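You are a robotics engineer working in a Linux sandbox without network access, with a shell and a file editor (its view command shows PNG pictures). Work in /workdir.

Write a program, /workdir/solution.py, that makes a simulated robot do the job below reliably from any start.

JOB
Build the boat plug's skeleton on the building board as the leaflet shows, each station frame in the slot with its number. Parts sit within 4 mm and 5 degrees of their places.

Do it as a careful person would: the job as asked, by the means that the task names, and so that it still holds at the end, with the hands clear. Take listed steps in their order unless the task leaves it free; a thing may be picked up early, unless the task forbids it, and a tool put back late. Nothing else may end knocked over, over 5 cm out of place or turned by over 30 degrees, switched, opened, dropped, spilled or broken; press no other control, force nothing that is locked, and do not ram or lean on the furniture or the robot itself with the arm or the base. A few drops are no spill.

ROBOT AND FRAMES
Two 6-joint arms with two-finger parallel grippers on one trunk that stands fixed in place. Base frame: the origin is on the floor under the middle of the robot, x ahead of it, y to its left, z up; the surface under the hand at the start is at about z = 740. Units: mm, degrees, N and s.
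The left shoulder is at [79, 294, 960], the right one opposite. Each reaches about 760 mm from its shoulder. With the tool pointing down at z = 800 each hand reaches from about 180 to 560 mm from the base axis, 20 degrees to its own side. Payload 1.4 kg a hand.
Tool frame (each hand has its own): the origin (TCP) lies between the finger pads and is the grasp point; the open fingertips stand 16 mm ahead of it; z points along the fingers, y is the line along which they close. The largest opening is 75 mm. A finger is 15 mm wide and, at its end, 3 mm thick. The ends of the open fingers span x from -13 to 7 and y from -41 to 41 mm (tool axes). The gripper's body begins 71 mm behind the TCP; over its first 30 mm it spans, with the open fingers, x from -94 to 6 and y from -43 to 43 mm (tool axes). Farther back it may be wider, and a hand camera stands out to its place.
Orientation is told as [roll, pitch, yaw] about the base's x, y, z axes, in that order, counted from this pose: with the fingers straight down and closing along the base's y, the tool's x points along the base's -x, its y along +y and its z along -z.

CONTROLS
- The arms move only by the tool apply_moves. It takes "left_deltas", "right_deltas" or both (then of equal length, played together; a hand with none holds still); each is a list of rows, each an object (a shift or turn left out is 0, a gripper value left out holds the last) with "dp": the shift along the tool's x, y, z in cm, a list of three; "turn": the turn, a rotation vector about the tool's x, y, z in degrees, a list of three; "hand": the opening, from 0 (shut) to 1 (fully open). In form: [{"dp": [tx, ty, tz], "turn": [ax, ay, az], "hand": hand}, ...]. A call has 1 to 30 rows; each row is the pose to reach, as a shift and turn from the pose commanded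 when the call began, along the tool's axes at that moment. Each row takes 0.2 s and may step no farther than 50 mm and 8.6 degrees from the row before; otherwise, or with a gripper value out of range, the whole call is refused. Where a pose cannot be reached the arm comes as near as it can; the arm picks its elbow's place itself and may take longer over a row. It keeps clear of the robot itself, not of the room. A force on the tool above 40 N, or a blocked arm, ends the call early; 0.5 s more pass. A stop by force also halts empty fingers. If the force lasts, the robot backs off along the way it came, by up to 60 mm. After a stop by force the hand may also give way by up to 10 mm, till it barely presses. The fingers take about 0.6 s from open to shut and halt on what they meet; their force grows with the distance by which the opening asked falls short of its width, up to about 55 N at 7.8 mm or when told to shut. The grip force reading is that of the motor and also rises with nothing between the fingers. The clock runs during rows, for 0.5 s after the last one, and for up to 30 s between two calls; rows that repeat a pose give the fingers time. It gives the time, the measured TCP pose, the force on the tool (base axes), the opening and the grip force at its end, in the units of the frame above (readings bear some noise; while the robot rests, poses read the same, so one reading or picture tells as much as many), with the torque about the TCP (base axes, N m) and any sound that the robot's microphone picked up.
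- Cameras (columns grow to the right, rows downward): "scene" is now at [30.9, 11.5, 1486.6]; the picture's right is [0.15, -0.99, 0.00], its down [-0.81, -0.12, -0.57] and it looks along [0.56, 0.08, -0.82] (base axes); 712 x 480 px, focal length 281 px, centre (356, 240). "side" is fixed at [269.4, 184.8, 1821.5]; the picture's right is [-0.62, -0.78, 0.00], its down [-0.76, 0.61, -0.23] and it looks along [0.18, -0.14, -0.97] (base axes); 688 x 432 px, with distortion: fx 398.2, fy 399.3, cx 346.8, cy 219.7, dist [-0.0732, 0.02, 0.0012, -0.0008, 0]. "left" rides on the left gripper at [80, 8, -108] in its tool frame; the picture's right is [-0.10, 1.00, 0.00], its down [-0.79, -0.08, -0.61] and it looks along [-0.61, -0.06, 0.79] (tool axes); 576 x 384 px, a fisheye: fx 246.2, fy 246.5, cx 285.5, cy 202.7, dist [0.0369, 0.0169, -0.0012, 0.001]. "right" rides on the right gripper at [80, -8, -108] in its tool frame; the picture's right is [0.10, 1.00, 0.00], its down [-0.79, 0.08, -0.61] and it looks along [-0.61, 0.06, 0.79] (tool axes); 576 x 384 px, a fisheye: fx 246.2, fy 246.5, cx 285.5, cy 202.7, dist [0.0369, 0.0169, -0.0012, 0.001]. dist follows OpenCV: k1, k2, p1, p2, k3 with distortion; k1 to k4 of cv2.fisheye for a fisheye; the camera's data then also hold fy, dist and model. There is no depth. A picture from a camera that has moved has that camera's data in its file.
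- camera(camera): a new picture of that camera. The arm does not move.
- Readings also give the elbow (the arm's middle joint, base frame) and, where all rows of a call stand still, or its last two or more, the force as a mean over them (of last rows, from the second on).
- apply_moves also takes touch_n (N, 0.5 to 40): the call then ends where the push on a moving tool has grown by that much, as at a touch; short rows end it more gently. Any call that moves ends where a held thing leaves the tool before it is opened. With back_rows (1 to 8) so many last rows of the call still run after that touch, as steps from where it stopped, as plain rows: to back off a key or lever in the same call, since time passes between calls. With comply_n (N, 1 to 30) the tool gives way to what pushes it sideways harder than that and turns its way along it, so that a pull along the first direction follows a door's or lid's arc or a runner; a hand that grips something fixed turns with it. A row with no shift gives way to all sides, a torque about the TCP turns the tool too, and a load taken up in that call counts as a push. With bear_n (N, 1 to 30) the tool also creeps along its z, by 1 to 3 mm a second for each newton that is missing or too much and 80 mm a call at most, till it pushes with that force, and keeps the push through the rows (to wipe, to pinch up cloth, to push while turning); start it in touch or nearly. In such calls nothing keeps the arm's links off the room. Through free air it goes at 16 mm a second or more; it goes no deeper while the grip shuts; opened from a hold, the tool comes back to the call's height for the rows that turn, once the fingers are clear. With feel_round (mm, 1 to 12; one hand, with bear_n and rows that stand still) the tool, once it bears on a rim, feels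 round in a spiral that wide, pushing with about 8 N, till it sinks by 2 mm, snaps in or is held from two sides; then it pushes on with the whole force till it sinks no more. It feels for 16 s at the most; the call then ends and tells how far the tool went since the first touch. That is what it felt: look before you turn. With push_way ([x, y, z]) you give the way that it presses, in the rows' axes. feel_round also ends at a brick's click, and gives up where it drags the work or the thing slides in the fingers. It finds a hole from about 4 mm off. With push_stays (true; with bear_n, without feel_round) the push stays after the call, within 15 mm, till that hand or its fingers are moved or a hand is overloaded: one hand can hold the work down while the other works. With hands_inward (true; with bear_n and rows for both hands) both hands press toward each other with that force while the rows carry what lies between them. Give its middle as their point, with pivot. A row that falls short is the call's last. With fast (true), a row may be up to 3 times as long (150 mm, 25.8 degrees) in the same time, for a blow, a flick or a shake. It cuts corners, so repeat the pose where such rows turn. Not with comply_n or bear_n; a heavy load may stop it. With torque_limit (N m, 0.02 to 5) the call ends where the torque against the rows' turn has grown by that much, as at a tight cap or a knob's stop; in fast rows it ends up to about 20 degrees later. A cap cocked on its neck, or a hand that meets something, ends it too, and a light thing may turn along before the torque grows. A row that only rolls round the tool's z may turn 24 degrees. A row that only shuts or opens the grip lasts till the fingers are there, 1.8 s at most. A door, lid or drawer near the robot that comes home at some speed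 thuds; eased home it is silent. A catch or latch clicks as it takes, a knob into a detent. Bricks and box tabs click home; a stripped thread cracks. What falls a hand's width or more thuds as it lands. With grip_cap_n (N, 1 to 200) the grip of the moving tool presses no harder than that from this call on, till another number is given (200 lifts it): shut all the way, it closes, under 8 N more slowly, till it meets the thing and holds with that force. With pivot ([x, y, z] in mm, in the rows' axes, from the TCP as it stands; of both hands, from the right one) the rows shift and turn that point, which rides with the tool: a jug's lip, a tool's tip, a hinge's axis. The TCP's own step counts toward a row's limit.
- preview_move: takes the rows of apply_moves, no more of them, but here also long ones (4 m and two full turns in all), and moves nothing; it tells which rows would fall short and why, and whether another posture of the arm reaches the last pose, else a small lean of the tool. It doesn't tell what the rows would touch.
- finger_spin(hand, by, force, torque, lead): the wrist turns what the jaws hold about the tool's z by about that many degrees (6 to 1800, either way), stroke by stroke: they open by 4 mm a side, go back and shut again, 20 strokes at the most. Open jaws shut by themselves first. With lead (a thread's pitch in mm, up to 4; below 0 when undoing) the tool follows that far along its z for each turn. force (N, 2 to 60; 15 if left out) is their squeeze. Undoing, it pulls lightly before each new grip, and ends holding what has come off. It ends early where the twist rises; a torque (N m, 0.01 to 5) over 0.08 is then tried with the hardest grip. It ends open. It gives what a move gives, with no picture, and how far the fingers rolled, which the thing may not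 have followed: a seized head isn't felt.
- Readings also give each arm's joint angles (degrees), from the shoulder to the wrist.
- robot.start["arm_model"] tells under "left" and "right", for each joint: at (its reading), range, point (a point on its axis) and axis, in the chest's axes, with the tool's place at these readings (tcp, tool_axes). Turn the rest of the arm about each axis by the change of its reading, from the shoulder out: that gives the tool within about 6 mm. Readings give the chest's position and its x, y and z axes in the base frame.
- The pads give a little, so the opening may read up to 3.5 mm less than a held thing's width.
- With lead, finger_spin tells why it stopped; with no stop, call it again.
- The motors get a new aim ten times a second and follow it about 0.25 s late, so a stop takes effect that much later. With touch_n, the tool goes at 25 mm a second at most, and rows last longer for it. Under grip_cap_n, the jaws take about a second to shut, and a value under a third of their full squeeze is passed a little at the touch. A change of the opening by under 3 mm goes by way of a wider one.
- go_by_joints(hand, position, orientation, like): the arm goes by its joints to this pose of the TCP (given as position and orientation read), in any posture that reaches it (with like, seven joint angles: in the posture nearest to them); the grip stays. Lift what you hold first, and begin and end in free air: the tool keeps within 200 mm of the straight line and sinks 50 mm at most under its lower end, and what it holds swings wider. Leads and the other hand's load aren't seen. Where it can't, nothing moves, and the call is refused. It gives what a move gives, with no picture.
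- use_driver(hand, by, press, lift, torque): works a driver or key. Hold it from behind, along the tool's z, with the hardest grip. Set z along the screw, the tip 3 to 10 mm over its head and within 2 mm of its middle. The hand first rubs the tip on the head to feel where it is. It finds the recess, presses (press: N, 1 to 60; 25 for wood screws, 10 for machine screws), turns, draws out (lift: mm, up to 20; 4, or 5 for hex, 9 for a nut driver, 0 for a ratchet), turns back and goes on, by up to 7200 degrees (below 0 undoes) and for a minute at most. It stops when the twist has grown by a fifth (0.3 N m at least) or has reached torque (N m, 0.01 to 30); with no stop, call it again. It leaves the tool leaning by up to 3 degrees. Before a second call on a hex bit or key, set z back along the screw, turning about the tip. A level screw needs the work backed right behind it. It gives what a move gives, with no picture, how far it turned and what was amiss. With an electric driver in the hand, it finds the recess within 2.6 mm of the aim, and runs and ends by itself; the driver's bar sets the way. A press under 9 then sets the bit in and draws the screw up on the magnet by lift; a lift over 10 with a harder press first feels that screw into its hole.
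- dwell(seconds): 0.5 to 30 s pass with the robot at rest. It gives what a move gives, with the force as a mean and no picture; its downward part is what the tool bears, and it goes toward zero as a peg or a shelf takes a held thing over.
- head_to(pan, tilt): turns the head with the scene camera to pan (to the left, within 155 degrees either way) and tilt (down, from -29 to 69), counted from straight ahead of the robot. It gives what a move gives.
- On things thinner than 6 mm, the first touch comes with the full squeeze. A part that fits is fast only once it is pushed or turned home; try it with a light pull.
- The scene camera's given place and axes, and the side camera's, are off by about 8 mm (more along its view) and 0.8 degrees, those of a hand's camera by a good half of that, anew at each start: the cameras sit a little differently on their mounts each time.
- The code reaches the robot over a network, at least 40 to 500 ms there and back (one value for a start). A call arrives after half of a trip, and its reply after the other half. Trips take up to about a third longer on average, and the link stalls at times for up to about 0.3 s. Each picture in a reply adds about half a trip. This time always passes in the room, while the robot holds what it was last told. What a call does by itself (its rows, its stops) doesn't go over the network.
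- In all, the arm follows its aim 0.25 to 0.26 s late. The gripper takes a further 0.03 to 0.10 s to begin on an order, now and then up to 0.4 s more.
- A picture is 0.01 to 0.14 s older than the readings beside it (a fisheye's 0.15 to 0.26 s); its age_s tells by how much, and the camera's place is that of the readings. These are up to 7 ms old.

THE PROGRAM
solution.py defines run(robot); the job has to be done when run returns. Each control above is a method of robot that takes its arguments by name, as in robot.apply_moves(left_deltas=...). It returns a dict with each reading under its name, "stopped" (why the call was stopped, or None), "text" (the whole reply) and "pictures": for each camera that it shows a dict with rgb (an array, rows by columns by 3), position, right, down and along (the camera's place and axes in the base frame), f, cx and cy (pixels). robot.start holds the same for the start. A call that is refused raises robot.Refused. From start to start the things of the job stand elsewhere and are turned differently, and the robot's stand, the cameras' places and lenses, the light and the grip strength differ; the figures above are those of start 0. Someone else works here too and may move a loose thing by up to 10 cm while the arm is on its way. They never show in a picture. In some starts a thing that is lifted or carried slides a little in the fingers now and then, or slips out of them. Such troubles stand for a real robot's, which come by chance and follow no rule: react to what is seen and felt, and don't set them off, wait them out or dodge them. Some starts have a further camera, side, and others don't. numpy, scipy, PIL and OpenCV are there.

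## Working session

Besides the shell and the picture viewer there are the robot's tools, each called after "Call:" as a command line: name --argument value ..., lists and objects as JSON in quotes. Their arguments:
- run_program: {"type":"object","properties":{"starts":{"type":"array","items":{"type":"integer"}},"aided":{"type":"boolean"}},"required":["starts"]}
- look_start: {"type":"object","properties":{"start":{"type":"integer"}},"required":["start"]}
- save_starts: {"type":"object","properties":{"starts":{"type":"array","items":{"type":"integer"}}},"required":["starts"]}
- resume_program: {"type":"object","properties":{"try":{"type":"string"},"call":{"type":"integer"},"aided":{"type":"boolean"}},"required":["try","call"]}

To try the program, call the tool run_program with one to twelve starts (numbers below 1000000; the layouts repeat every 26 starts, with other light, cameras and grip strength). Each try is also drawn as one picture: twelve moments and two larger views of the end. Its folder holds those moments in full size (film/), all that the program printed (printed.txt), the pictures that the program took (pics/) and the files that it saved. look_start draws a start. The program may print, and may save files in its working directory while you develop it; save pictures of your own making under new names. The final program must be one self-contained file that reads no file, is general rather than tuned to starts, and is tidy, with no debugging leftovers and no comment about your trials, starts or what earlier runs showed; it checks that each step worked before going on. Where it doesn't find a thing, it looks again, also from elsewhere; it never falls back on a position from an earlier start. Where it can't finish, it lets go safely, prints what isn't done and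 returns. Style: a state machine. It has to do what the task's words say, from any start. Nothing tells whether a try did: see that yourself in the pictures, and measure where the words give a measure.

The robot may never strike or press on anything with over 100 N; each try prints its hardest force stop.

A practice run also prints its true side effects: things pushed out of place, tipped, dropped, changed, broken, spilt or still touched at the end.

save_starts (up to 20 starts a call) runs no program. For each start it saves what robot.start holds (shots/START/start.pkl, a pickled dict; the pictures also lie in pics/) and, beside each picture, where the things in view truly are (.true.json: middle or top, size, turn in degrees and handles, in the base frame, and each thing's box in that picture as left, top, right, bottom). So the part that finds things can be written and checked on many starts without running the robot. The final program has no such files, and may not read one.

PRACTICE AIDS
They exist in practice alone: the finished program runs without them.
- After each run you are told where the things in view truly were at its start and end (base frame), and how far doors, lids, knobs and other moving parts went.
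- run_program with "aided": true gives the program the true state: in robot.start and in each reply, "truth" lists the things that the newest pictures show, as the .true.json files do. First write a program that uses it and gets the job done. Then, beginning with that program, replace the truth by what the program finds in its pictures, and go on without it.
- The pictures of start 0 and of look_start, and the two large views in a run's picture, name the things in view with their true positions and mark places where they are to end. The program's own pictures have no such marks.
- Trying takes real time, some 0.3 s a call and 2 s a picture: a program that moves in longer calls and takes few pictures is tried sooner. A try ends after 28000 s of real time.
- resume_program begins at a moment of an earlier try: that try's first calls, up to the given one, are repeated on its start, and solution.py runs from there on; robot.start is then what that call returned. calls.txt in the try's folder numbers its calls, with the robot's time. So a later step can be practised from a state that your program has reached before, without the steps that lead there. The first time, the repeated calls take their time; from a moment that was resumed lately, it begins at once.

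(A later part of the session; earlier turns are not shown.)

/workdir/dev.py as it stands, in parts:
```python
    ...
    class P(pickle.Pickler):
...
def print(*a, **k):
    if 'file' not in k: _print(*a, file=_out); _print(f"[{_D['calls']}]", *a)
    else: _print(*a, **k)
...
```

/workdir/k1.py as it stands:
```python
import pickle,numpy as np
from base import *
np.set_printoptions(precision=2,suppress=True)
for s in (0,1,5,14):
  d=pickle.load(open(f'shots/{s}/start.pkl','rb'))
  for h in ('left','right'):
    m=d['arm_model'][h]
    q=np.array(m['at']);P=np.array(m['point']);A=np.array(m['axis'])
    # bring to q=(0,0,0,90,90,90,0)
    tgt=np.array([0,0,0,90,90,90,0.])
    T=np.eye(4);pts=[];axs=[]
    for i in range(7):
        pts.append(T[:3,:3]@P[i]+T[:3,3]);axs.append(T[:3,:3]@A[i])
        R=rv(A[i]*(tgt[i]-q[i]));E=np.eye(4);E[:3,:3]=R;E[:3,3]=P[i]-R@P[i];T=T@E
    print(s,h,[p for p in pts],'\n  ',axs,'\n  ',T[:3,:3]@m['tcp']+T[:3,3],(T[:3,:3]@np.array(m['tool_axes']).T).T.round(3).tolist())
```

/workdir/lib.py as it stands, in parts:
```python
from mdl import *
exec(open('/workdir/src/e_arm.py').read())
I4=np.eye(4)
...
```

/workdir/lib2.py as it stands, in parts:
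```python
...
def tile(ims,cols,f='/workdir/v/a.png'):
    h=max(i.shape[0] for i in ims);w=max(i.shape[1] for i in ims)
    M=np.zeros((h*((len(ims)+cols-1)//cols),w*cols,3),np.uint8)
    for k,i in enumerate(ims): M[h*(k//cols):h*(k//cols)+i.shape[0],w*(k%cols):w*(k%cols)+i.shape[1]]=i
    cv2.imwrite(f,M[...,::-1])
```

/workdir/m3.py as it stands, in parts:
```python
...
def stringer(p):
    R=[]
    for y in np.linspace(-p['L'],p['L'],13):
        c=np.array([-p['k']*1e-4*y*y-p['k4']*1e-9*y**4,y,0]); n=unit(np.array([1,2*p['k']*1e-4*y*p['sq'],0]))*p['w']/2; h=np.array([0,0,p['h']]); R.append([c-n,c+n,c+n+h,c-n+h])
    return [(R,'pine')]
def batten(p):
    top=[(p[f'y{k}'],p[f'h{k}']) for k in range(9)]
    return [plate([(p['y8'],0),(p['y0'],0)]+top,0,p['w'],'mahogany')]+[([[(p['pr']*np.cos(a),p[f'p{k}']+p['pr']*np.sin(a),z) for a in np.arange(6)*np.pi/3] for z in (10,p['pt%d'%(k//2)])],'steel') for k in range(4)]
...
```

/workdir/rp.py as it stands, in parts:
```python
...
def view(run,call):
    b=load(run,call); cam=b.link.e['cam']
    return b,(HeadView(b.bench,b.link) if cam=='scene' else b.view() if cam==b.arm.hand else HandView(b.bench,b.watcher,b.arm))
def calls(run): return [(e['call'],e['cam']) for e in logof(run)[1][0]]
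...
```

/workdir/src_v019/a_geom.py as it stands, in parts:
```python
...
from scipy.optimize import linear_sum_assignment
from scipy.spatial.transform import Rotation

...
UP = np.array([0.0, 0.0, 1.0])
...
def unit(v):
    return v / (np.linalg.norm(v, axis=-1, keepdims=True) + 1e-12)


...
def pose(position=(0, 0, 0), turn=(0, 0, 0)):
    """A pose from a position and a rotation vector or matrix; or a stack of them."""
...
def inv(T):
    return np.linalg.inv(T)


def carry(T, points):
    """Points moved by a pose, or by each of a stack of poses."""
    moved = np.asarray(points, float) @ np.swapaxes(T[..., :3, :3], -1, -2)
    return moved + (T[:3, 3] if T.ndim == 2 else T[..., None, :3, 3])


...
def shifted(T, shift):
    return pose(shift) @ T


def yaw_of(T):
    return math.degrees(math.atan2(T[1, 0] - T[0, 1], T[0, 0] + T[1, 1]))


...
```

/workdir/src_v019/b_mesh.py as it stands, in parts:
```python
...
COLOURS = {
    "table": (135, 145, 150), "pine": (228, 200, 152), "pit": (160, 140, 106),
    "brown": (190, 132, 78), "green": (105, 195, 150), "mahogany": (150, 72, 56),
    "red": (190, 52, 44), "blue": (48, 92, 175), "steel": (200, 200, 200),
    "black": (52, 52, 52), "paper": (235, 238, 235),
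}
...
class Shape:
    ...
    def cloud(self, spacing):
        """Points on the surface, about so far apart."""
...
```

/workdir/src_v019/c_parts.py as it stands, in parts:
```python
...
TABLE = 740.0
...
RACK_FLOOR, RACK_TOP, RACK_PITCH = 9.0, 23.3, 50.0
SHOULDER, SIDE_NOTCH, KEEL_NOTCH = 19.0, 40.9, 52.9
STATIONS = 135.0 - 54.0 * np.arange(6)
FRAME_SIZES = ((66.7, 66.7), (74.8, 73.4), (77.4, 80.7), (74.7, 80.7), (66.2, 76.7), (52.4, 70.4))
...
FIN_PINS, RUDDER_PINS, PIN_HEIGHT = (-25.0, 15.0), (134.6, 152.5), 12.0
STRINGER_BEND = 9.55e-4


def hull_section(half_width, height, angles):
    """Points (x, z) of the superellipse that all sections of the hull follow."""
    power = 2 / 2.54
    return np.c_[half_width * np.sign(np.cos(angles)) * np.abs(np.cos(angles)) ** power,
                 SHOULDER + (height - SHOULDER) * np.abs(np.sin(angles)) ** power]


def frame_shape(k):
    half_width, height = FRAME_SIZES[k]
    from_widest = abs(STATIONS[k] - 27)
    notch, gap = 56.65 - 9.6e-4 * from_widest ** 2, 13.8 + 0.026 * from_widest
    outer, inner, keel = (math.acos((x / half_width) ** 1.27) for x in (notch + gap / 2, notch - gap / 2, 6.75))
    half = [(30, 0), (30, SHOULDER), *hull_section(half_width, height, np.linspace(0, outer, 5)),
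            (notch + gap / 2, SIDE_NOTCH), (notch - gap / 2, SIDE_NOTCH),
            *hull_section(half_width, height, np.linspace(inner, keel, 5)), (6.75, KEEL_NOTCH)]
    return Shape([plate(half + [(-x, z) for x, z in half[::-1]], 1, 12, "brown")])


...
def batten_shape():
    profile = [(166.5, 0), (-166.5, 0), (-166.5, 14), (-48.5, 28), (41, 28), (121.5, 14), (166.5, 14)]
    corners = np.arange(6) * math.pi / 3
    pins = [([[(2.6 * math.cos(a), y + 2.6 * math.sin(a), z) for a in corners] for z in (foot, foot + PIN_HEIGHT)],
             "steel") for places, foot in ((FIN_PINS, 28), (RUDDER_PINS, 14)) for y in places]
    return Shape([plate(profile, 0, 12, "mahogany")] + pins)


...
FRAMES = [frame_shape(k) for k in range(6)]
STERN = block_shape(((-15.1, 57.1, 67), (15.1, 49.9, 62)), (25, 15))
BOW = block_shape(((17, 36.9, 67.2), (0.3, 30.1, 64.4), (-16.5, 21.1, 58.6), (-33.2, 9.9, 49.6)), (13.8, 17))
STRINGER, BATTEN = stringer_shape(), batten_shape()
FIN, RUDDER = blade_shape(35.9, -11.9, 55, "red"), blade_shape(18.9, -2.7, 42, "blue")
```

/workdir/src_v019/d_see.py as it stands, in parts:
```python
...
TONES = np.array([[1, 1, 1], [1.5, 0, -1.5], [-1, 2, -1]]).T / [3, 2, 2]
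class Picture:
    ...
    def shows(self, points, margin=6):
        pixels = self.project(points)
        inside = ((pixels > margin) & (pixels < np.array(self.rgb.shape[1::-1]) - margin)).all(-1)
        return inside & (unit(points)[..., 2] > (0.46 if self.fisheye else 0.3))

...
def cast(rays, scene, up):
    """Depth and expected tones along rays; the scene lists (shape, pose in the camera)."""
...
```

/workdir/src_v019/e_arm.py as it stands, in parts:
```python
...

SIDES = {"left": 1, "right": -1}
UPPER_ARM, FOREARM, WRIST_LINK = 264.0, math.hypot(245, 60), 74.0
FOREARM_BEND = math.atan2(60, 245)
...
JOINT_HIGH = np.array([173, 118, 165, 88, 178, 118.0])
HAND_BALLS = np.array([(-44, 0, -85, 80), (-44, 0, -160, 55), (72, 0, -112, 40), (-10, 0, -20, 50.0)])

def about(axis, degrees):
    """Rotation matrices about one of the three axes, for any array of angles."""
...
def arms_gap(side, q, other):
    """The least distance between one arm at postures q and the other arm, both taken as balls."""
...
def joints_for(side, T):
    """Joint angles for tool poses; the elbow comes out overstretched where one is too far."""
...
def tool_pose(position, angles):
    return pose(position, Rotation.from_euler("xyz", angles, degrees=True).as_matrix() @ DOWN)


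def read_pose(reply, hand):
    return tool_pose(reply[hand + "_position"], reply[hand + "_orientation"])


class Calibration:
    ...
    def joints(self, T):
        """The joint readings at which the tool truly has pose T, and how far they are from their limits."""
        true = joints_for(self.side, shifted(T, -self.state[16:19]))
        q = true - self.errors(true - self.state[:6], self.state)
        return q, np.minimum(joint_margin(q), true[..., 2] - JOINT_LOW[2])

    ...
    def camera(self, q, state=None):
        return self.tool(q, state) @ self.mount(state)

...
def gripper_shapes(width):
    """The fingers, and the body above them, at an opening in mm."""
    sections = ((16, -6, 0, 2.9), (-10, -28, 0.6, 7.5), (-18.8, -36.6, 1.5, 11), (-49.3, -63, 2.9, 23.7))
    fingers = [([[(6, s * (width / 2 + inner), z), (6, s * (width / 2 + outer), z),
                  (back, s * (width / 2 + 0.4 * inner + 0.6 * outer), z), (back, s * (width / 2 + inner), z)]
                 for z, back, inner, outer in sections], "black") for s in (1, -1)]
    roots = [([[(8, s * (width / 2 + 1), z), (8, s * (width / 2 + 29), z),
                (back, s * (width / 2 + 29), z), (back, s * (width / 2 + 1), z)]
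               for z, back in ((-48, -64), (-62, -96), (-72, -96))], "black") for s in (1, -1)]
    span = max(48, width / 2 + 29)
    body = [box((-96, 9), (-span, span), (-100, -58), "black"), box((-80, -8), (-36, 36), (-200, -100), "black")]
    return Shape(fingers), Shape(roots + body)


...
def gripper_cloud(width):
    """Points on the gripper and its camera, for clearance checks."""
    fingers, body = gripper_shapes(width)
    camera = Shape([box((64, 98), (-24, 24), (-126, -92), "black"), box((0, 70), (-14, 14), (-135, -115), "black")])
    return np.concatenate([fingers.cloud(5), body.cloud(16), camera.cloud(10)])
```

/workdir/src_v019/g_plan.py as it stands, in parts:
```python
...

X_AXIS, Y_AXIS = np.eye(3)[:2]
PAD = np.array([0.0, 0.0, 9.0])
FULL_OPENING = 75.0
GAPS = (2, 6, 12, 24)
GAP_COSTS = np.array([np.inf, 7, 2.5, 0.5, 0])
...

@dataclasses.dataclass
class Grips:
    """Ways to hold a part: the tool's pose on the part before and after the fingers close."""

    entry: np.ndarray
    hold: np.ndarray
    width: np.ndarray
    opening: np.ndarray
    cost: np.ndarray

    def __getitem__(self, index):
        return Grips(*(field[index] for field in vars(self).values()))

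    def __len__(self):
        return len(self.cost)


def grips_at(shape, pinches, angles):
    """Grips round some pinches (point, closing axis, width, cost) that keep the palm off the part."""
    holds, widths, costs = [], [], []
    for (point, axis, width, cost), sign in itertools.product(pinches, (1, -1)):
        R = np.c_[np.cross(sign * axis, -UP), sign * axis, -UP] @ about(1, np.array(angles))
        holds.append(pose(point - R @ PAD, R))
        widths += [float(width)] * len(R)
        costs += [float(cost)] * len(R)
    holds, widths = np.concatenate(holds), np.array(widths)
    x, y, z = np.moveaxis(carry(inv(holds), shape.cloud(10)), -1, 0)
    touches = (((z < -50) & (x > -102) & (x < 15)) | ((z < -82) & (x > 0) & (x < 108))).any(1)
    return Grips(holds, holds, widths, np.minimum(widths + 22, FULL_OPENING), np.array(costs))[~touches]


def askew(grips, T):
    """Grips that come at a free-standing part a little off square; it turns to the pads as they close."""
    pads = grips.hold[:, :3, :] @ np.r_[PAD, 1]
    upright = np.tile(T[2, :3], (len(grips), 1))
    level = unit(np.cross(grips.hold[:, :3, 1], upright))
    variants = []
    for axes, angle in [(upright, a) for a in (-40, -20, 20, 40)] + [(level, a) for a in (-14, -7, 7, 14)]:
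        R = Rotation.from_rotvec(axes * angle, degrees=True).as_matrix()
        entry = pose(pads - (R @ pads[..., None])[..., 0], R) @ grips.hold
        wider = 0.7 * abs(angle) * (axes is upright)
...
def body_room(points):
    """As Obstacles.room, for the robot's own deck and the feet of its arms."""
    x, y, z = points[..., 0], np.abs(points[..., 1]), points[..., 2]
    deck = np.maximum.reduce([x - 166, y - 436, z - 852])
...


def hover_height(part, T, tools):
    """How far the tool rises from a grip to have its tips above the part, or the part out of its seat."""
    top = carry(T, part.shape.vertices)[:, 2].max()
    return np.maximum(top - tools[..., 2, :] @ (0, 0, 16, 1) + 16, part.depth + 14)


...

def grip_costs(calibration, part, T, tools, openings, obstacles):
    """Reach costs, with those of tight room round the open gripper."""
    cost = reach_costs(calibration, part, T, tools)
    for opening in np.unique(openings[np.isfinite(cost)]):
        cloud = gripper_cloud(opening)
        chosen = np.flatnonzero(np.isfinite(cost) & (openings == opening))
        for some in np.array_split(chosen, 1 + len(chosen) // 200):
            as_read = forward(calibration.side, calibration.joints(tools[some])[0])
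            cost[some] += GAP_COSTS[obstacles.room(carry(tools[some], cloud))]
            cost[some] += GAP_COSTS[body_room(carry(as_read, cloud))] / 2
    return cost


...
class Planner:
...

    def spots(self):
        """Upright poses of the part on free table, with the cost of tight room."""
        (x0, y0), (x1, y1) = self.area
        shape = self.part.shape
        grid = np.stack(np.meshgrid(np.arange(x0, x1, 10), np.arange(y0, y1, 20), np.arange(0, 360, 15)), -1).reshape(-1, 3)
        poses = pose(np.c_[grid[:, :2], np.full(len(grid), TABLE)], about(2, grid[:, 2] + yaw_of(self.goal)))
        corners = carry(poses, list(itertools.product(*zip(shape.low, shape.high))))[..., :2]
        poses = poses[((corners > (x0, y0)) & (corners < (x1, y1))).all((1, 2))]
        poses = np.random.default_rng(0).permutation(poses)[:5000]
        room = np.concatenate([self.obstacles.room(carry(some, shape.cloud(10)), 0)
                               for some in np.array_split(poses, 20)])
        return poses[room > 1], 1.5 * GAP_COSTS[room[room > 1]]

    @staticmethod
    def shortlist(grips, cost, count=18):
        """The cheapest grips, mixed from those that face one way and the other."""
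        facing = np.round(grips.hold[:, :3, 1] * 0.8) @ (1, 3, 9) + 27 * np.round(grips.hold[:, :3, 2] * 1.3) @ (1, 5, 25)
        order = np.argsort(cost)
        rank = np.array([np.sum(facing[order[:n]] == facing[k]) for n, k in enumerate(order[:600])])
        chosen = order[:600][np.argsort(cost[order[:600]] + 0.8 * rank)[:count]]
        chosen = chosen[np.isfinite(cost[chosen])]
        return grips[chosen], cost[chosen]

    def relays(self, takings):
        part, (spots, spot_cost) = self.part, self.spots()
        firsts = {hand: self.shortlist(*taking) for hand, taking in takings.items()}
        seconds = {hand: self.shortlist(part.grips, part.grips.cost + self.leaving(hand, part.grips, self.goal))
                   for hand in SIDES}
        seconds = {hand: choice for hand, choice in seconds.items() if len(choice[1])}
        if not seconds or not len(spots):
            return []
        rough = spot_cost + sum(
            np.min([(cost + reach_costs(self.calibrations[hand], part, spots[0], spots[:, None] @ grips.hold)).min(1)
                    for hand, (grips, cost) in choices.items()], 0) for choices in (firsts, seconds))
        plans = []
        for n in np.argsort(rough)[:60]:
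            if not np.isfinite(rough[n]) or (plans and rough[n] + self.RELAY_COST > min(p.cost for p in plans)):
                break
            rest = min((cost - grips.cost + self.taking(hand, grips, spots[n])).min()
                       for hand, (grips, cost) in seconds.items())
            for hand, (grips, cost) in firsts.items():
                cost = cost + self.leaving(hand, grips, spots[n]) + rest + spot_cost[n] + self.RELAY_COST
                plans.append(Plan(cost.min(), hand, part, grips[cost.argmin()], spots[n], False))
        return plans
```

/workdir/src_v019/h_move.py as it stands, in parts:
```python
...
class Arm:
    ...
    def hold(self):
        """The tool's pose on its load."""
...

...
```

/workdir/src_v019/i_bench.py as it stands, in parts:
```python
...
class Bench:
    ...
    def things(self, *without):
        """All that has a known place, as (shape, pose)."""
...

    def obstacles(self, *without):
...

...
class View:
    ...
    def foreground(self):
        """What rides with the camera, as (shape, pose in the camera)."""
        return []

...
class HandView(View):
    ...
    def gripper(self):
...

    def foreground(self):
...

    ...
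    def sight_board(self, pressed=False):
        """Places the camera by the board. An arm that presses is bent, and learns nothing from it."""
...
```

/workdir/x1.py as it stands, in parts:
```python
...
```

```bash
cd /workdir && python3 - <<'E'
import re
def sub(f,a,b,n=1):
    s=open(f).read(); assert s.count(a)>=1,(f,a); open(f,'w').write(s.replace(a,b,n))
def between(f,a,b,new):
    s=open(f).read(); i=s.index(a); j=s.index(b,i) if b else len(s); open(f,'w').write(s[:i]+new+s[j:])
sub('src/a_geom.py','from scipy.spatial.transform','from scipy.spatial import cKDTree\nfrom scipy.spatial.transform')
sub('src/a_geom.py','''def yaw_of''','''def backed(T, distance):
    """A tool pose, or a stack of them, drawn back along the fingers."""
    return T @ pose(-UP * np.asarray(distance, float)[..., None])


def yaw_of''')
sub('src/e_arm.py','''HAND_BALLS =''','''# Sections of a finger: z, the x of its back, and how far its inner and outer faces stand from the pad.
FINGER = np.array([(-49.3, -63, 2.9, 23.7), (-18.8, -36.6, 1.5, 11), (-10, -28, 0.6, 7.5), (16, -6, 0, 2.9)])
HAND_BALLS =''')
sub('src/e_arm.py','''    sections = ((16, -6, 0, 2.9), (-10, -28, 0.6, 7.5), (-18.8, -36.6, 1.5, 11), (-49.3, -63, 2.9, 23.7))
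''','')
sub('src/e_arm.py','outer in sections]','outer in FINGER]')
sub('src/e_arm.py','''SIDES = {"left": 1, "right": -1}
''','''SIDES, OTHER_HAND = {"left": 1, "right": -1}, {"left": "right", "right": "left"}
''')
sub('src/e_arm.py','''def read_pose(''','''def park_pose(side):
    """Where an arm waits, out of the head camera's view of the table: position and orientation."""
    return [200, 500 * side, 990], [0, 0, 50 * side]


def read_pose(''')
g='src/g_plan.py'
sub(g,'''X_AXIS, Y_AXIS = np.eye(3)[:2]
''','''X_AXIS, Y_AXIS, Z_AXIS = np.eye(3)
ALL_ROUND = range(-180, 180, 10)
''')
sub(g,'FULL_OPENING = 75.0\n','FULL_OPENING, MEETING_GAP = 75.0, 110.0\n')
between(g,'    def __len__(self):','@dataclasses.dataclass\nclass Step','''    @staticmethod
    def joined(some):
        return Grips(*(np.concatenate(field) for field in zip(*(vars(grips).values() for grips in some))))


def grips_at(shape, pinches, angles=ALL_ROUND, rooms=(22,)):
    """Grips round some pinches (point, closing axis, width, cost) at which only the pads meet the part.

    The fingers come open by each of `rooms` beyond the width.
    """
    found = []
    for (point, axis, width, cost), sign, room in itertools.product(pinches, (1, -1), rooms):
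        ahead = -X_AXIS if axis[2] else -UP
        R = np.c_[np.cross(sign * axis, ahead), sign * axis, ahead] @ about(1, np.array(angles))
        holds, opening = pose(point - R @ PAD, R), min(width + room, FULL_OPENING)
        x, y, z = np.moveaxis(carry(inv(holds), shape.cloud(10 if len(rooms) == 1 else 3)), -1, 0)
        back, outer = (np.interp(z, FINGER[:, 0], FINGER[:, k]) for k in (1, 3))
        fingers = (z < 17) & (x < 7) & (x > back - 1) & (np.abs(y) > width / 2 + 3) & (np.abs(y) < opening / 2 + outer + 1)
        palm = ((z < -50) & (x > -102) & (x < 15)) | ((z < -82) & (x > 0) & (x < 108))
        holds = holds[~(fingers | palm).any(1)]
        found.append(Grips(holds, holds, *np.outer((width, opening, cost + (22 - room) / 4), np.ones(len(holds)))))
    return Grips.joined(found)


def askew(grips, T, turns):
    """Grips that come at a free-standing part a little off square; it turns to the pads as they close."""
    pads = grips.hold[:, :3, :] @ np.r_[PAD, 1]
    upright = np.tile(T[2, :3], (len(pads), 1))
    level = unit(np.cross(grips.hold[:, :3, 1], upright))
    variants = []
    for axes, angle in [(upright, a) for a in turns] + [(level, a) for a in (-21, -14, -7, 7, 14, 21)]:
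        R = Rotation.from_rotvec(axes * angle, degrees=True).as_matrix()
        entry = pose(pads - (R @ pads[..., None])[..., 0], R) @ grips.hold
        wider, cost = (0.7 * abs(angle), abs(angle) / 5) if axes is upright else (0, angle ** 2 / 50)
        variants.append(dataclasses.replace(grips, entry=entry, cost=grips.cost + 3 + cost,
                                            opening=np.minimum(grips.opening + wider, FULL_OPENING)))
    return Grips.joined(variants)


class Part:
    """A part of the kit. `pose` is where it was last seen; `depth` is how far it goes into its seat.

    Its `grips` can put it into the seat; its `spare_grips` only pick it up when it has fallen over.
    """

    def __init__(self, name, shape, colour, depth, pinches, spare_pinches, angles=ALL_ROUND):
        self.name, self.shape, self.colour, self.depth = name, shape, colour, depth
        self.grips = grips_at(shape, pinches, angles)
        self.spare_grips = grips_at(shape, spare_pinches, rooms=(22, 9))
        self.foot = shape.vertices[shape.vertices[:, 2] < 0.1]
        self.slender, self.flat = shape.high[1] > 100, pinches[0][2] < 20
        self.pose, self.slotted, self.seated, self.fallen = None, False, False, False
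        self.failed_entries, self.misses = [], 0

    def slide(self, distance):
        """The step by which a slender part slides along its own length."""
        bend = STRINGER_BEND * (self.shape is STRINGER)
        return np.array([-bend * distance ** 2, distance, 0, 0, 0, math.degrees(2 * bend * distance)])

    def distrust(self, grips):
        """What these grips cost for being like some that have failed."""
        return sum(4 * (np.abs(grips.entry - entry) < (0.3, 0.3, 0.3, 10)).all((1, 2)) for entry in self.failed_entries)


def make_frame(k):
    faces = (-3.5, 3.5)
    lobe = side_notch(k)[0] - KEEL_GAP / 2
    spare = [((0, y, 10), X_AXIS, 60, 0) for y in faces]
    spare += [((s * (KEEL_GAP + lobe) / 2, y, 60), X_AXIS, lobe, 3) for s in (1, -1) for y in faces]
    spare += [((x, 0, z), Y_AXIS, 12, 2) for x, z in ((0, 12), (-38, 29), (38, 29), (-18, 58), (18, 58))]
    pinches = [((x, 0, z), Y_AXIS, 12, abs(x) / 3) for x in (0, -12, 12, -24, 24) for z in (33, 43)]
    return Part(f"frame {k + 1}", FRAMES[k], "brown", 17, pinches, spare)


def make_strips():
    """The two stringers and the keel batten."""
    stops, leans, faces = np.arange(-124, 125, 4), range(-60, 61, 5), (-3, 3)
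    across = {y: unit(np.array([1, 2 * STRINGER_BEND * y, 0])) for y in stops}
    pinches = [((-STRINGER_BEND * y * y, y, z), across[y], 12, abs(y) / 20 + (z - 9)) for y in stops for z in (9, 11.5)]
    spare = [((x - STRINGER_BEND * y * y, y, 7), Z_AXIS, 14, abs(y) / 20) for y in stops[::6] for x in faces]
    strips = [Part("stringer", STRINGER, "pine", 31, pinches, spare, leans) for _ in range(2)]
    pinches = [((0, y, z), X_AXIS, 12, abs(y) / 20 + (z - 12) / 3) for y in stops for z in (12, 17) if abs(y) + 8 * z < 230]
    heights = {y: np.interp(y, *BATTEN_TOP.T) for y in (-110, -80, -55, -5, 34, 60, 85, 110)}
    spare = [((x, y, h / 2), Z_AXIS, h, abs(y) / 20) for y, h in heights.items() for x in faces]
    spare += [((0, y, 6), X_AXIS, 12, abs(y) / 20) for y in heights]
    return strips + [Part("keel batten", BATTEN, "mahogany", 28, pinches, spare, leans)]


def make_parts():
    faces = (-3.5, 3.5)
    bow = Part("bow block", BOW, "green", 17, [((0, -8.1, z), Y_AXIS, 50, abs(z - 36) / 4) for z in (34, 38, 43)],
               [((0, y, 9), X_AXIS, 27.6, 0) for y in (-6, 6)] + [((x, 0, 9), Y_AXIS, 34, 0) for x in (-5, 5)]
               + [((0, 8, 33), Z_AXIS, 66, 4)])
    stern = Part("stern block", STERN, "green", 17,
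                 [((x, 0, z), Y_AXIS, 30, abs(x) / 10) for x in (0, -20, 20) for z in (36, 44)],
                 [((0, y, 9), X_AXIS, 50, 0) for y in (-6, 6)] + [((0, y, 33), Z_AXIS, 65, 4) for y in (-4, 4)]
                 + [((x, 0, z), Y_AXIS, 30, 1) for x, z in ((0, 11), (-36, 30), (36, 30))])
    rudder = Part("rudder", RUDDER, "blue", 12, [((0, y, z), X_AXIS, 12, abs(y) / 8) for y in (3, 8) for z in (18, 26)],
                  [((x, 11, 21), Z_AXIS, 42, 0) for x in faces] + [((x, 0, 7), Y_AXIS, 37.8, 0) for x in faces])
    fin = Part("fin", FIN, "red", 12, [((0, y, z), X_AXIS, 12, abs(y) / 8) for y in (0, -12, 12, 24) for z in (22, 32)],
               [((x, y, 27.5), Z_AXIS, 55, abs(y) / 20) for x in faces for y in (-2, 12, 26)])
    return [bow, stern, *map(make_frame, range(len(FRAMES))), *make_strips(), rudder, fin]


''')
between(g,'def hover_height','def grip_costs','''def lift_height(part, T, tools):
    """How far the tool rises from a grip to have its tips above the part, or the part out of its seat."""
    top = carry(T, part.shape.vertices)[:, 2].max()
    return np.maximum(top - tools[..., 2, :] @ (0, 0, 16, 1) + 16, part.depth + 14)


def hovering(part, T, tools):
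    """The poses, clear of the part, from which the open fingers go straight on to these."""
    return backed(tools, np.minimum(lift_height(part, T, tools) / np.maximum(-tools[..., 2, 2], 0.1), 90))


def lean_of(T):
    """The angle between a tool's or a camera's z and straight down."""
    return np.degrees(np.arccos(np.clip(-T[..., 2, 2], -1, 1)))


def reach_costs(calibration, part, T, tools, pressing):
    """What it costs the arm to get to these tool poses; infinite where it cannot.

    An arm that is to press needs a well bent elbow.
    """
    postures, margin = calibration.joints(tools)
    for clear in (shifted(tools, UP * lift_height(part, T, tools)[..., None]), hovering(part, T, tools)):
        margin = np.minimum(margin, calibration.joints(clear)[1] + 2)
    lean, gaze, bend = lean_of(tools), lean_of(tools @ calibration.nominal), postures[..., 2] - PRESSING_ELBOW
    cost = 0.4 * np.maximum(14 - margin, 0) + 0.03 * lean + 0.3 * np.maximum(lean - 42, 0) + 0.08 * np.maximum(gaze - 52, 0)
    if pressing:
        cost = np.where(bend > 6, cost + 0.02 * np.maximum(24 - bend, 0) ** 2, np.inf)
    return np.where((margin > 3) & (lean < 82), cost, np.inf)


''')
sub(g,'''def grip_costs(calibration, part, T, tools, openings, obstacles):
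    """Reach costs, with those of tight room round the open gripper."""
    cost = reach_costs(calibration, part, T, tools)
''','''def with_room(cost, calibration, tools, openings, obstacles):
    """The costs of some tool poses, with those of tight room round the gripper added."""
''')
between(g,'@dataclasses.dataclass\nclass Plan:','    def spots(self)','''@dataclasses.dataclass
class Plan:
    """One move of a part: to its seat (`final`), to a spot on the table, or into the other hand's `next_grip`."""

    cost: float
    hand: str
    part: Part
    grip: Grips
    target: np.ndarray
    final: bool = False
    next_grip: Grips = None


def cheapest(plans):
    return min((plan for plan in plans if plan and np.isfinite(plan.cost)), key=lambda plan: plan.cost, default=None)


class Planner:
    """Chooses the hand and grip for a part and, where one grip will not do, a way to change grips."""

    RELAY_COST, MEETING_COST = 14, 36

    def __init__(self, calibrations, part, goal, obstacles, area):
        self.calibrations, self.part, self.goal = calibrations, part, goal
        self.obstacles, self.area = obstacles, area

    def leaving(self, hand, grips, T):
        calibration, tools = self.calibrations[hand], T @ grips.hold
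        return with_room(reach_costs(calibration, self.part, T, tools, True), calibration, tools,
                         np.minimum(grips.width + 12, grips.opening), self.obstacles)

    def taking(self, hand, grips, T):
        calibration, tools = self.calibrations[hand], T @ grips.entry
        cost = grips.cost + self.part.distrust(grips) + reach_costs(calibration, self.part, T, tools, False)
        return with_room(cost, calibration, tools, grips.opening, self.obstacles)

    def plan(self):
        """The cheapest plan from where the part lies, or None."""
        part, best = self.part, None
        choices = [part.grips]
        if not part.slotted and not part.fallen:
            turns = () if part.shape is BOW else (-40, -20, 20, 40)
            choices.append(askew(part.grips[::3 if part.slender else 1], part.pose, turns))
        for grips in choices + [part.spare_grips] * part.fallen:
            if best is None or best.cost > 2.5 * self.RELAY_COST:
                takings = {hand: (grips, self.taking(hand, grips, part.pose)) for hand in SIDES}
                best = cheapest([best, self.onward(takings, grips is not part.spare_grips)])
        return best

    def onward(self, takings, to_seat):
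        """The cheapest plan that starts with one of these grips, given for each hand with their costs."""
        takings = {hand: (grips[np.isfinite(cost)], cost[np.isfinite(cost)])
                   for hand, (grips, cost) in takings.items() if np.isfinite(cost).any()}
        best = cheapest(self.seatings(takings)) if to_seat else None
        for least, plans in ((self.RELAY_COST + 4, self.relays), (self.MEETING_COST + 8, self.meetings)):
            if takings and (best is None or best.cost > least):
                best = cheapest([best, *plans(takings)])
        return best

    def seatings(self, takings):
        for hand, (grips, cost) in takings.items():
            cost = cost + self.leaving(hand, grips, self.goal)
            yield Plan(cost.min(), hand, self.part, grips[cost.argmin()], self.goal, True)

''')
sub(g,'''(cost + reach_costs(self.calibrations[hand], part, spots[0], spots[:, None] @ grips.hold)).min(1)
                    for hand, (grips, cost) in choices.items()], 0) for choices in (firsts, seconds))''','''(cost + reach_costs(self.calibrations[hand], part, spots[0], spots[:, None] @ grips.hold,
                                        choices is firsts)).min(1)
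                    for hand, (grips, cost) in choices.items()], 0) for choices in (firsts, seconds))''')
sub(g,'''grips[cost.argmin()], spots[n], False))
        return plans
''','''grips[cost.argmin()], spots[n]))
        return plans

    def meetings(self, takings):
        """Plans that pass the part to the other hand in the air."""
        part = self.part
        standing = np.where(lean_of(part.grips.hold) < 45, self.RELAY_COST + 6, np.inf)
        for hand, taking in takings.items():
            seconds = part.grips[::7 if part.slender else 1]
            rest = part.grips.cost + np.minimum(self.leaving(OTHER_HAND[hand], part.grips, self.goal), standing)
            rest = rest[::7 if part.slender else 1]
            seconds, rest = seconds[np.isfinite(rest)], rest[np.isfinite(rest)]
            clouds = carry(seconds.hold, gripper_cloud(seconds.opening[0]))
            firsts, costs = self.shortlist(*taking, 10)
            for n, cost in enumerate(costs):
                grip = firsts[n]
                held = cKDTree(carry(grip.hold, gripper_cloud(round(grip.width + 5))))
                apart = held.query(clouds, distance_upper_bound=30)[0].min(1)
                wrists = np.linalg.norm((backed(seconds.hold, 170) - backed(grip.hold, 170))[:, :3, 3], axis=1)
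                close = 2 * GAP_COSTS[np.searchsorted(GAPS, apart - 4) * (wrists > 200)]
                yield self.meeting(hand, grip, *self.shortlist(seconds, cost + rest + close + self.MEETING_COST))

    def meeting(self, hand, grip, seconds, costs):
        """The best place for one hand to hold the part out, and the other to take it by one of `seconds`."""
        giver, taker = self.calibrations[hand], self.calibrations[OTHER_HAND[hand]]
        draws = np.random.default_rng(0).uniform((270, -90, 890, -85, -60, -170), (420, 90, 990, 30, 50, 60), (1500, 6))
        tools = tool_pose(draws[:, :3], draws[:, 3:] * (giver.side, 1, giver.side))
        poses, others = tools @ inv(grip.hold), (tools @ inv(grip.hold))[:, None] @ seconds.hold

        def strain(calibration, T):
            margin = np.minimum(calibration.joints(T)[1], calibration.joints(backed(T, MEETING_GAP))[1] + 5)
            return np.where(margin > 8, 0.3 * np.maximum(25 - margin, 0) + (lean_of(T) / 40) ** 2, np.inf)

        def way_in(calibration, T):
            parked = joints_for(calibration.side, tool_pose(*park_pose(calibration.side)))
            return np.linspace(parked, calibration.joints(backed(T, MEETING_GAP))[0], 10)

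        total = costs + strain(giver, tools)[:, None] + strain(taker, others)
        for n, k in zip(*np.unravel_index(np.argsort(total, axis=None)[:60], total.shape)):
            if not np.isfinite(total[n, k]):
                break
            points = np.r_[carry(poses[n], self.part.shape.cloud(10)), carry(tools[n], gripper_cloud(FULL_OPENING)),
                           carry(others[n, k], gripper_cloud(FULL_OPENING))]
            sides = ((giver, tools[n]), (taker, others[n, k]))
            gap = min(arms_gap(a.side, way_in(a, A), b.joints(B)[0]).min() for (a, A), (b, B) in (sides, sides[::-1]))
            if gap > 0 and min(self.obstacles.room(points), body_room(points)) == len(GAPS):
                return Plan(total[n, k], hand, self.part, grip, poses[n], next_grip=seconds[k])
        return None
''')
sub(g,'GAPS = (2,','PRESSING_ELBOW = 30.0\nGAPS = (2,')
c='src/c_parts.py'
sub(c,'''def frame_shape(k):
    half_width, height = FRAME_SIZES[k]
    from_widest = abs(STATIONS[k] - 27)
    notch, gap = 56.65 - 9.6e-4 * from_widest ** 2, 13.8 + 0.026 * from_widest
    outer, inner, keel = (math.acos((x / half_width) ** 1.27) for x in (notch + gap / 2, notch - gap / 2, 6.75))
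    half = [(30, 0), (30, SHOULDER), *hull_section(half_width, height, np.linspace(0, outer, 5)),
            (notch + gap / 2, SIDE_NOTCH), (notch - gap / 2, SIDE_NOTCH),
            *hull_section(half_width, height, np.linspace(inner, keel, 5)), (6.75, KEEL_NOTCH)]
''','''def side_notch(k):
    """The x of the inner and the outer wall of a frame's notch for a stringer."""
    from_widest = abs(STATIONS[k] - 27)
    middle, gap = 56.65 - 9.6e-4 * from_widest ** 2, 13.8 + 0.026 * from_widest
    return middle - gap / 2, middle + gap / 2


def frame_shape(k):
    (half_width, height), walls = FRAME_SIZES[k], side_notch(k)
    keel, inner, outer = (math.acos((x / half_width) ** 1.27) for x in (KEEL_GAP / 2, *walls))
    half = [(30, 0), (30, SHOULDER), *hull_section(half_width, height, np.linspace(0, outer, 5)),
            (walls[1], SIDE_NOTCH), (walls[0], SIDE_NOTCH),
            *hull_section(half_width, height, np.linspace(inner, keel, 5)), (KEEL_GAP / 2, KEEL_NOTCH)]
''')
sub(c,'SHOULDER, SIDE_NOTCH, KEEL_NOTCH = 19.0, 40.9, 52.9','SHOULDER, SIDE_NOTCH, KEEL_NOTCH, KEEL_GAP = 19.0, 40.9, 52.9, 13.5')
sub(c,'STRINGER_BEND = 9.55e-4\n','STRINGER_BEND = 9.55e-4\nBATTEN_TOP = np.array([(-166.5, 14), (-48.5, 28), (41, 28), (121.5, 14), (166.5, 14)])\n')
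sub(c,'''    profile = [(166.5, 0), (-166.5, 0), (-166.5, 14), (-48.5, 28), (41, 28), (121.5, 14), (166.5, 14)]
''','''    profile = [(166.5, 0), (-166.5, 0), *BATTEN_TOP]
''')
E
cat lib2.py | head -30; ls *.py | tr '\n' ' '
```

```text
import pickle,json,glob,time,sys
for f in sorted(glob.glob('/workdir/src/*.py')): exec(compile(open(f).read(),f,'exec'))
from cam import start,truth
np.set_printoptions(precision=2,suppress=True,linewidth=200)
I4=np.eye(4)
def draw(pic,outs,sc=2,rot180=True):
    im=cv2.resize(pic.rgb,None,fx=sc,fy=sc,interpolation=cv2.INTER_CUBIC); im=(255*(im/255.)**.8).astype(np.uint8)
    for o,T in outs:
        if not len(o): continue
        px=o.pixels(T); f,w=o.match(T,2.); m=np.abs(o.misses(T,f))
        for q,a,b in zip(px,w,m):
            c=(255,0,255) if a<.3 or b>1.5 else (0,0,255) if b<.6 else (255,255,0)
            x,y=np.round((q+.5)*sc-.5).astype(int); im[y:y+2,x:x+2]=c
    return im[::-1,::-1].copy() if rot180 and pic.fisheye else im
def tile(ims,cols,f='/workdir/v/a.png'):
    h=max(i.shape[0] for i in ims);w=max(i.shape[1] for i in ims)
    M=np.zeros((h*((len(ims)+cols-1)//cols),w*cols,3),np.uint8)
    for k,i in enumerate(ims): M[h*(k//cols):h*(k//cols)+i.shape[0],w*(k%cols):w*(k%cols)+i.shape[1]]=i
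    cv2.imwrite(f,M[...,::-1])
base.py build.py cam.py dev.py explore.py fin.py k1.py kin.py lib.py lib2.py m1.py m2.py m3.py mdl.py mont.py moves.py pv.py q3.py rp.py solution.py summ.py sv.py t1.py t10.py t11.py t12.py t13.py t14.py t15.py t16.py t17.py t18.py t2.py t3.py t4.py t5.py t6.py t7.py t8.py t9.py tab.py views.py x1.py x2.py x3.py 
```

```bash
cd /workdir && mkdir -p old && mv t[0-9]*.py m[123].py k1.py x1.py x2.py old/ ; cat > col.py <<'E'
exec(open('rp.py').read())
import collections
names=list(COLOURS); P=np.array([np.log(COLOURS[n])@TONES for n in names])
cols=dict(table=(128,128,128),pine=(255,255,0),pit=(200,200,0),brown=(255,128,0),green=(0,255,0),mahogany=(255,0,255),red=(255,0,0),blue=(0,128,255),black=(255,255,255))
ims=[]
for run in sys.argv[1:]:
    cs=calls(run); 
    for kind in ('scene','left','right'):
        some=[c for c,k in cs if k==kind and c>40]
        im=np.zeros((300,400,3),np.uint8); acc=collections.defaultdict(list)
        for c in some[::max(1,len(some)//4)][:4]:
            b,v=view(run,c)
            if kind!='scene': v.sight_board()
            pic=v.picture; px=np.moveaxis(np.indices(pic.rgb.shape[1::-1]),0,-1)[::2,::2]
            rays=pic.rays(px.reshape(-1,2)); back=inv(v.camera)
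            d,t=cast(rays,[(s,back@T) for s,T in b.bench.things()]+v.foreground(),back[:3,2])
            lab=np.linalg.norm(t[:,None,1:]-P[:,1:],axis=2).argmin(1).reshape(px.shape[:2]).astype(np.uint8)
            spot=v.camera[:3,3]+(rays@v.camera[:3,:3].T)*((TABLE-v.camera[2,3])/(rays@v.camera[2,:3]))[:,None]
            ok=((d<1e5)|((abs(spot[:,0]-450)<200)&(abs(spot[:,1])<500)&(rays@v.camera[2,:3]<0))).reshape(lab.shape)&pic.shows(rays).reshape(lab.shape)
            k=np.ones((3,3),np.uint8); ok&=cv2.erode(lab,k)==cv2.dilate(lab,k)
            seen=pic.tones[px[...,1],px[...,0]]
            seen=seen-np.median(seen[ok&(lab==0)],0)
            for n,name in enumerate(names):
                if name in cols:
                    q=seen[ok&(lab==n)]; q=q[::1+len(q)//600]; acc[name]+=list(q)
                    x,y=(100+200*q[:,1]).astype(int).clip(0,399),(150-200*q[:,2]).astype(int).clip(0,299); im[y,x]=cols[name]
        cv2.putText(im,run[4:]+' '+kind,(5,15),0,.5,(255,255,255)); ims.append(im)
        if kind!='right': print(run[4:],kind,' '.join(f'{n}{np.median(a,0).round(2)}' for n,a in acc.items() if len(a) and n not in('table','black','pit')))
tile(ims,6)
print({n:(p-P[0]).round(2) for n,p in zip(names,P)})
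E
git -C /workdir status >/dev/null 2>&1; mv src src_new && cp -r src_v019 src && python3 col.py 019_start0 019_start1 019_start13 019_start5 019_start9 019_start16; rm -r src && mv src_new src
```

```text
start0 scene pine[0.35 0.28 0.05] brown[-0.53  0.53  0.03] green[ 0.18 -0.14  0.26] mahogany[-0.95  0.49 -0.15] red[-0.56  0.79 -0.44] blue[-0.83 -0.55 -0.04]
start0 left pine[0.32 0.31 0.04] brown[-0.5   0.5   0.03] green[-0.24 -0.14  0.28] mahogany[-0.44  0.57 -0.15] red[-0.64  0.52 -0.31] blue[-0.96 -0.56 -0.03]
start1 scene pine[0.34 0.3  0.03] brown[-0.51  0.55  0.03] green[ 0.14 -0.14  0.28] mahogany[-0.45  0.52 -0.15] red[-0.92  0.48 -0.3 ] blue[-0.92 -0.31 -0.06]
start1 left pine[0.3  0.31 0.03] brown[-0.52  0.54  0.03] green[-0.08 -0.13  0.29] mahogany[-0.28  0.5  -0.14] blue[-0.72 -0.49 -0.05]
start13 scene pine[0.24 0.31 0.03] brown[-0.46  0.53  0.03] green[ 0.15 -0.14  0.27] mahogany[-0.47  0.51 -0.15] red[-0.88  0.52 -0.31] blue[-0.89 -0.51 -0.02]
start13 left pine[-0.01  0.33  0.04] brown[-0.6   0.57  0.04] green[-0.22 -0.12  0.29] mahogany[-0.54  0.57 -0.14] blue[-0.79 -0.44 -0.03]
start5 scene pine[0.2  0.31 0.03] brown[-0.45  0.51  0.03] green[ 0.22 -0.15  0.27] mahogany[-0.51  0.46 -0.14] red[-0.71  0.49 -0.3 ] blue[-0.35 -0.56 -0.04]
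start5 left pine[-0.11  0.32  0.04] brown[-0.5   0.51  0.03] green[-0.06 -0.15  0.28] mahogany[-0.46  0.54 -0.15] blue[-0.81 -0.51 -0.04]
start9 scene pine[0.22 0.31 0.03] brown[-0.48  0.51  0.03] green[ 0.11 -0.16  0.27] mahogany[-0.73  0.52 -0.15] red[-0.79  0.48 -0.3 ] blue[-0.6  -0.64 -0.03]
start9 left pine[0.04 0.32 0.04] brown[-0.55  0.47  0.04] green[-0.4  -0.15  0.28] mahogany[-0.23  0.48 -0.15] red[-0.94  0.76 -0.33] blue[-1.1  -0.53 -0.03]
start16 scene pine[0.24 0.3  0.03] brown[-0.49  0.53  0.03] green[ 0.16 -0.14  0.28] mahogany[-0.56  0.48 -0.14] red[-1.03  0.73 -0.43] blue[-0.72 -0.6   0.01]
start16 left pine[0.17 0.32 0.03] brown[-0.72  0.55  0.05] green[ 0.01 -0.13  0.29] mahogany[-0.51  0.59 -0.14] blue[-0.77 -0.63  0.01]
{'table': array([0., 0., 0.]), 'pine': array([0.29, 0.38, 0.05]), 'pit': array([-0.07,  0.39,  0.05]), 'brown': array([-0.14,  0.75,  0.06]), 'green': array([ 0.01, -0.19,  0.42]), 'mahogany': array([-0.53,  0.82, -0.26]), 'red': array([-0.64,  1.18, -0.58]), 'blue': array([-0.44, -0.89, -0.01]), 'steel': array([ 0.33,  0.08, -0.02]), 'black': array([-1.01,  0.08, -0.02]), 'paper': array([ 0.5 ,  0.08, -0.01])}
```

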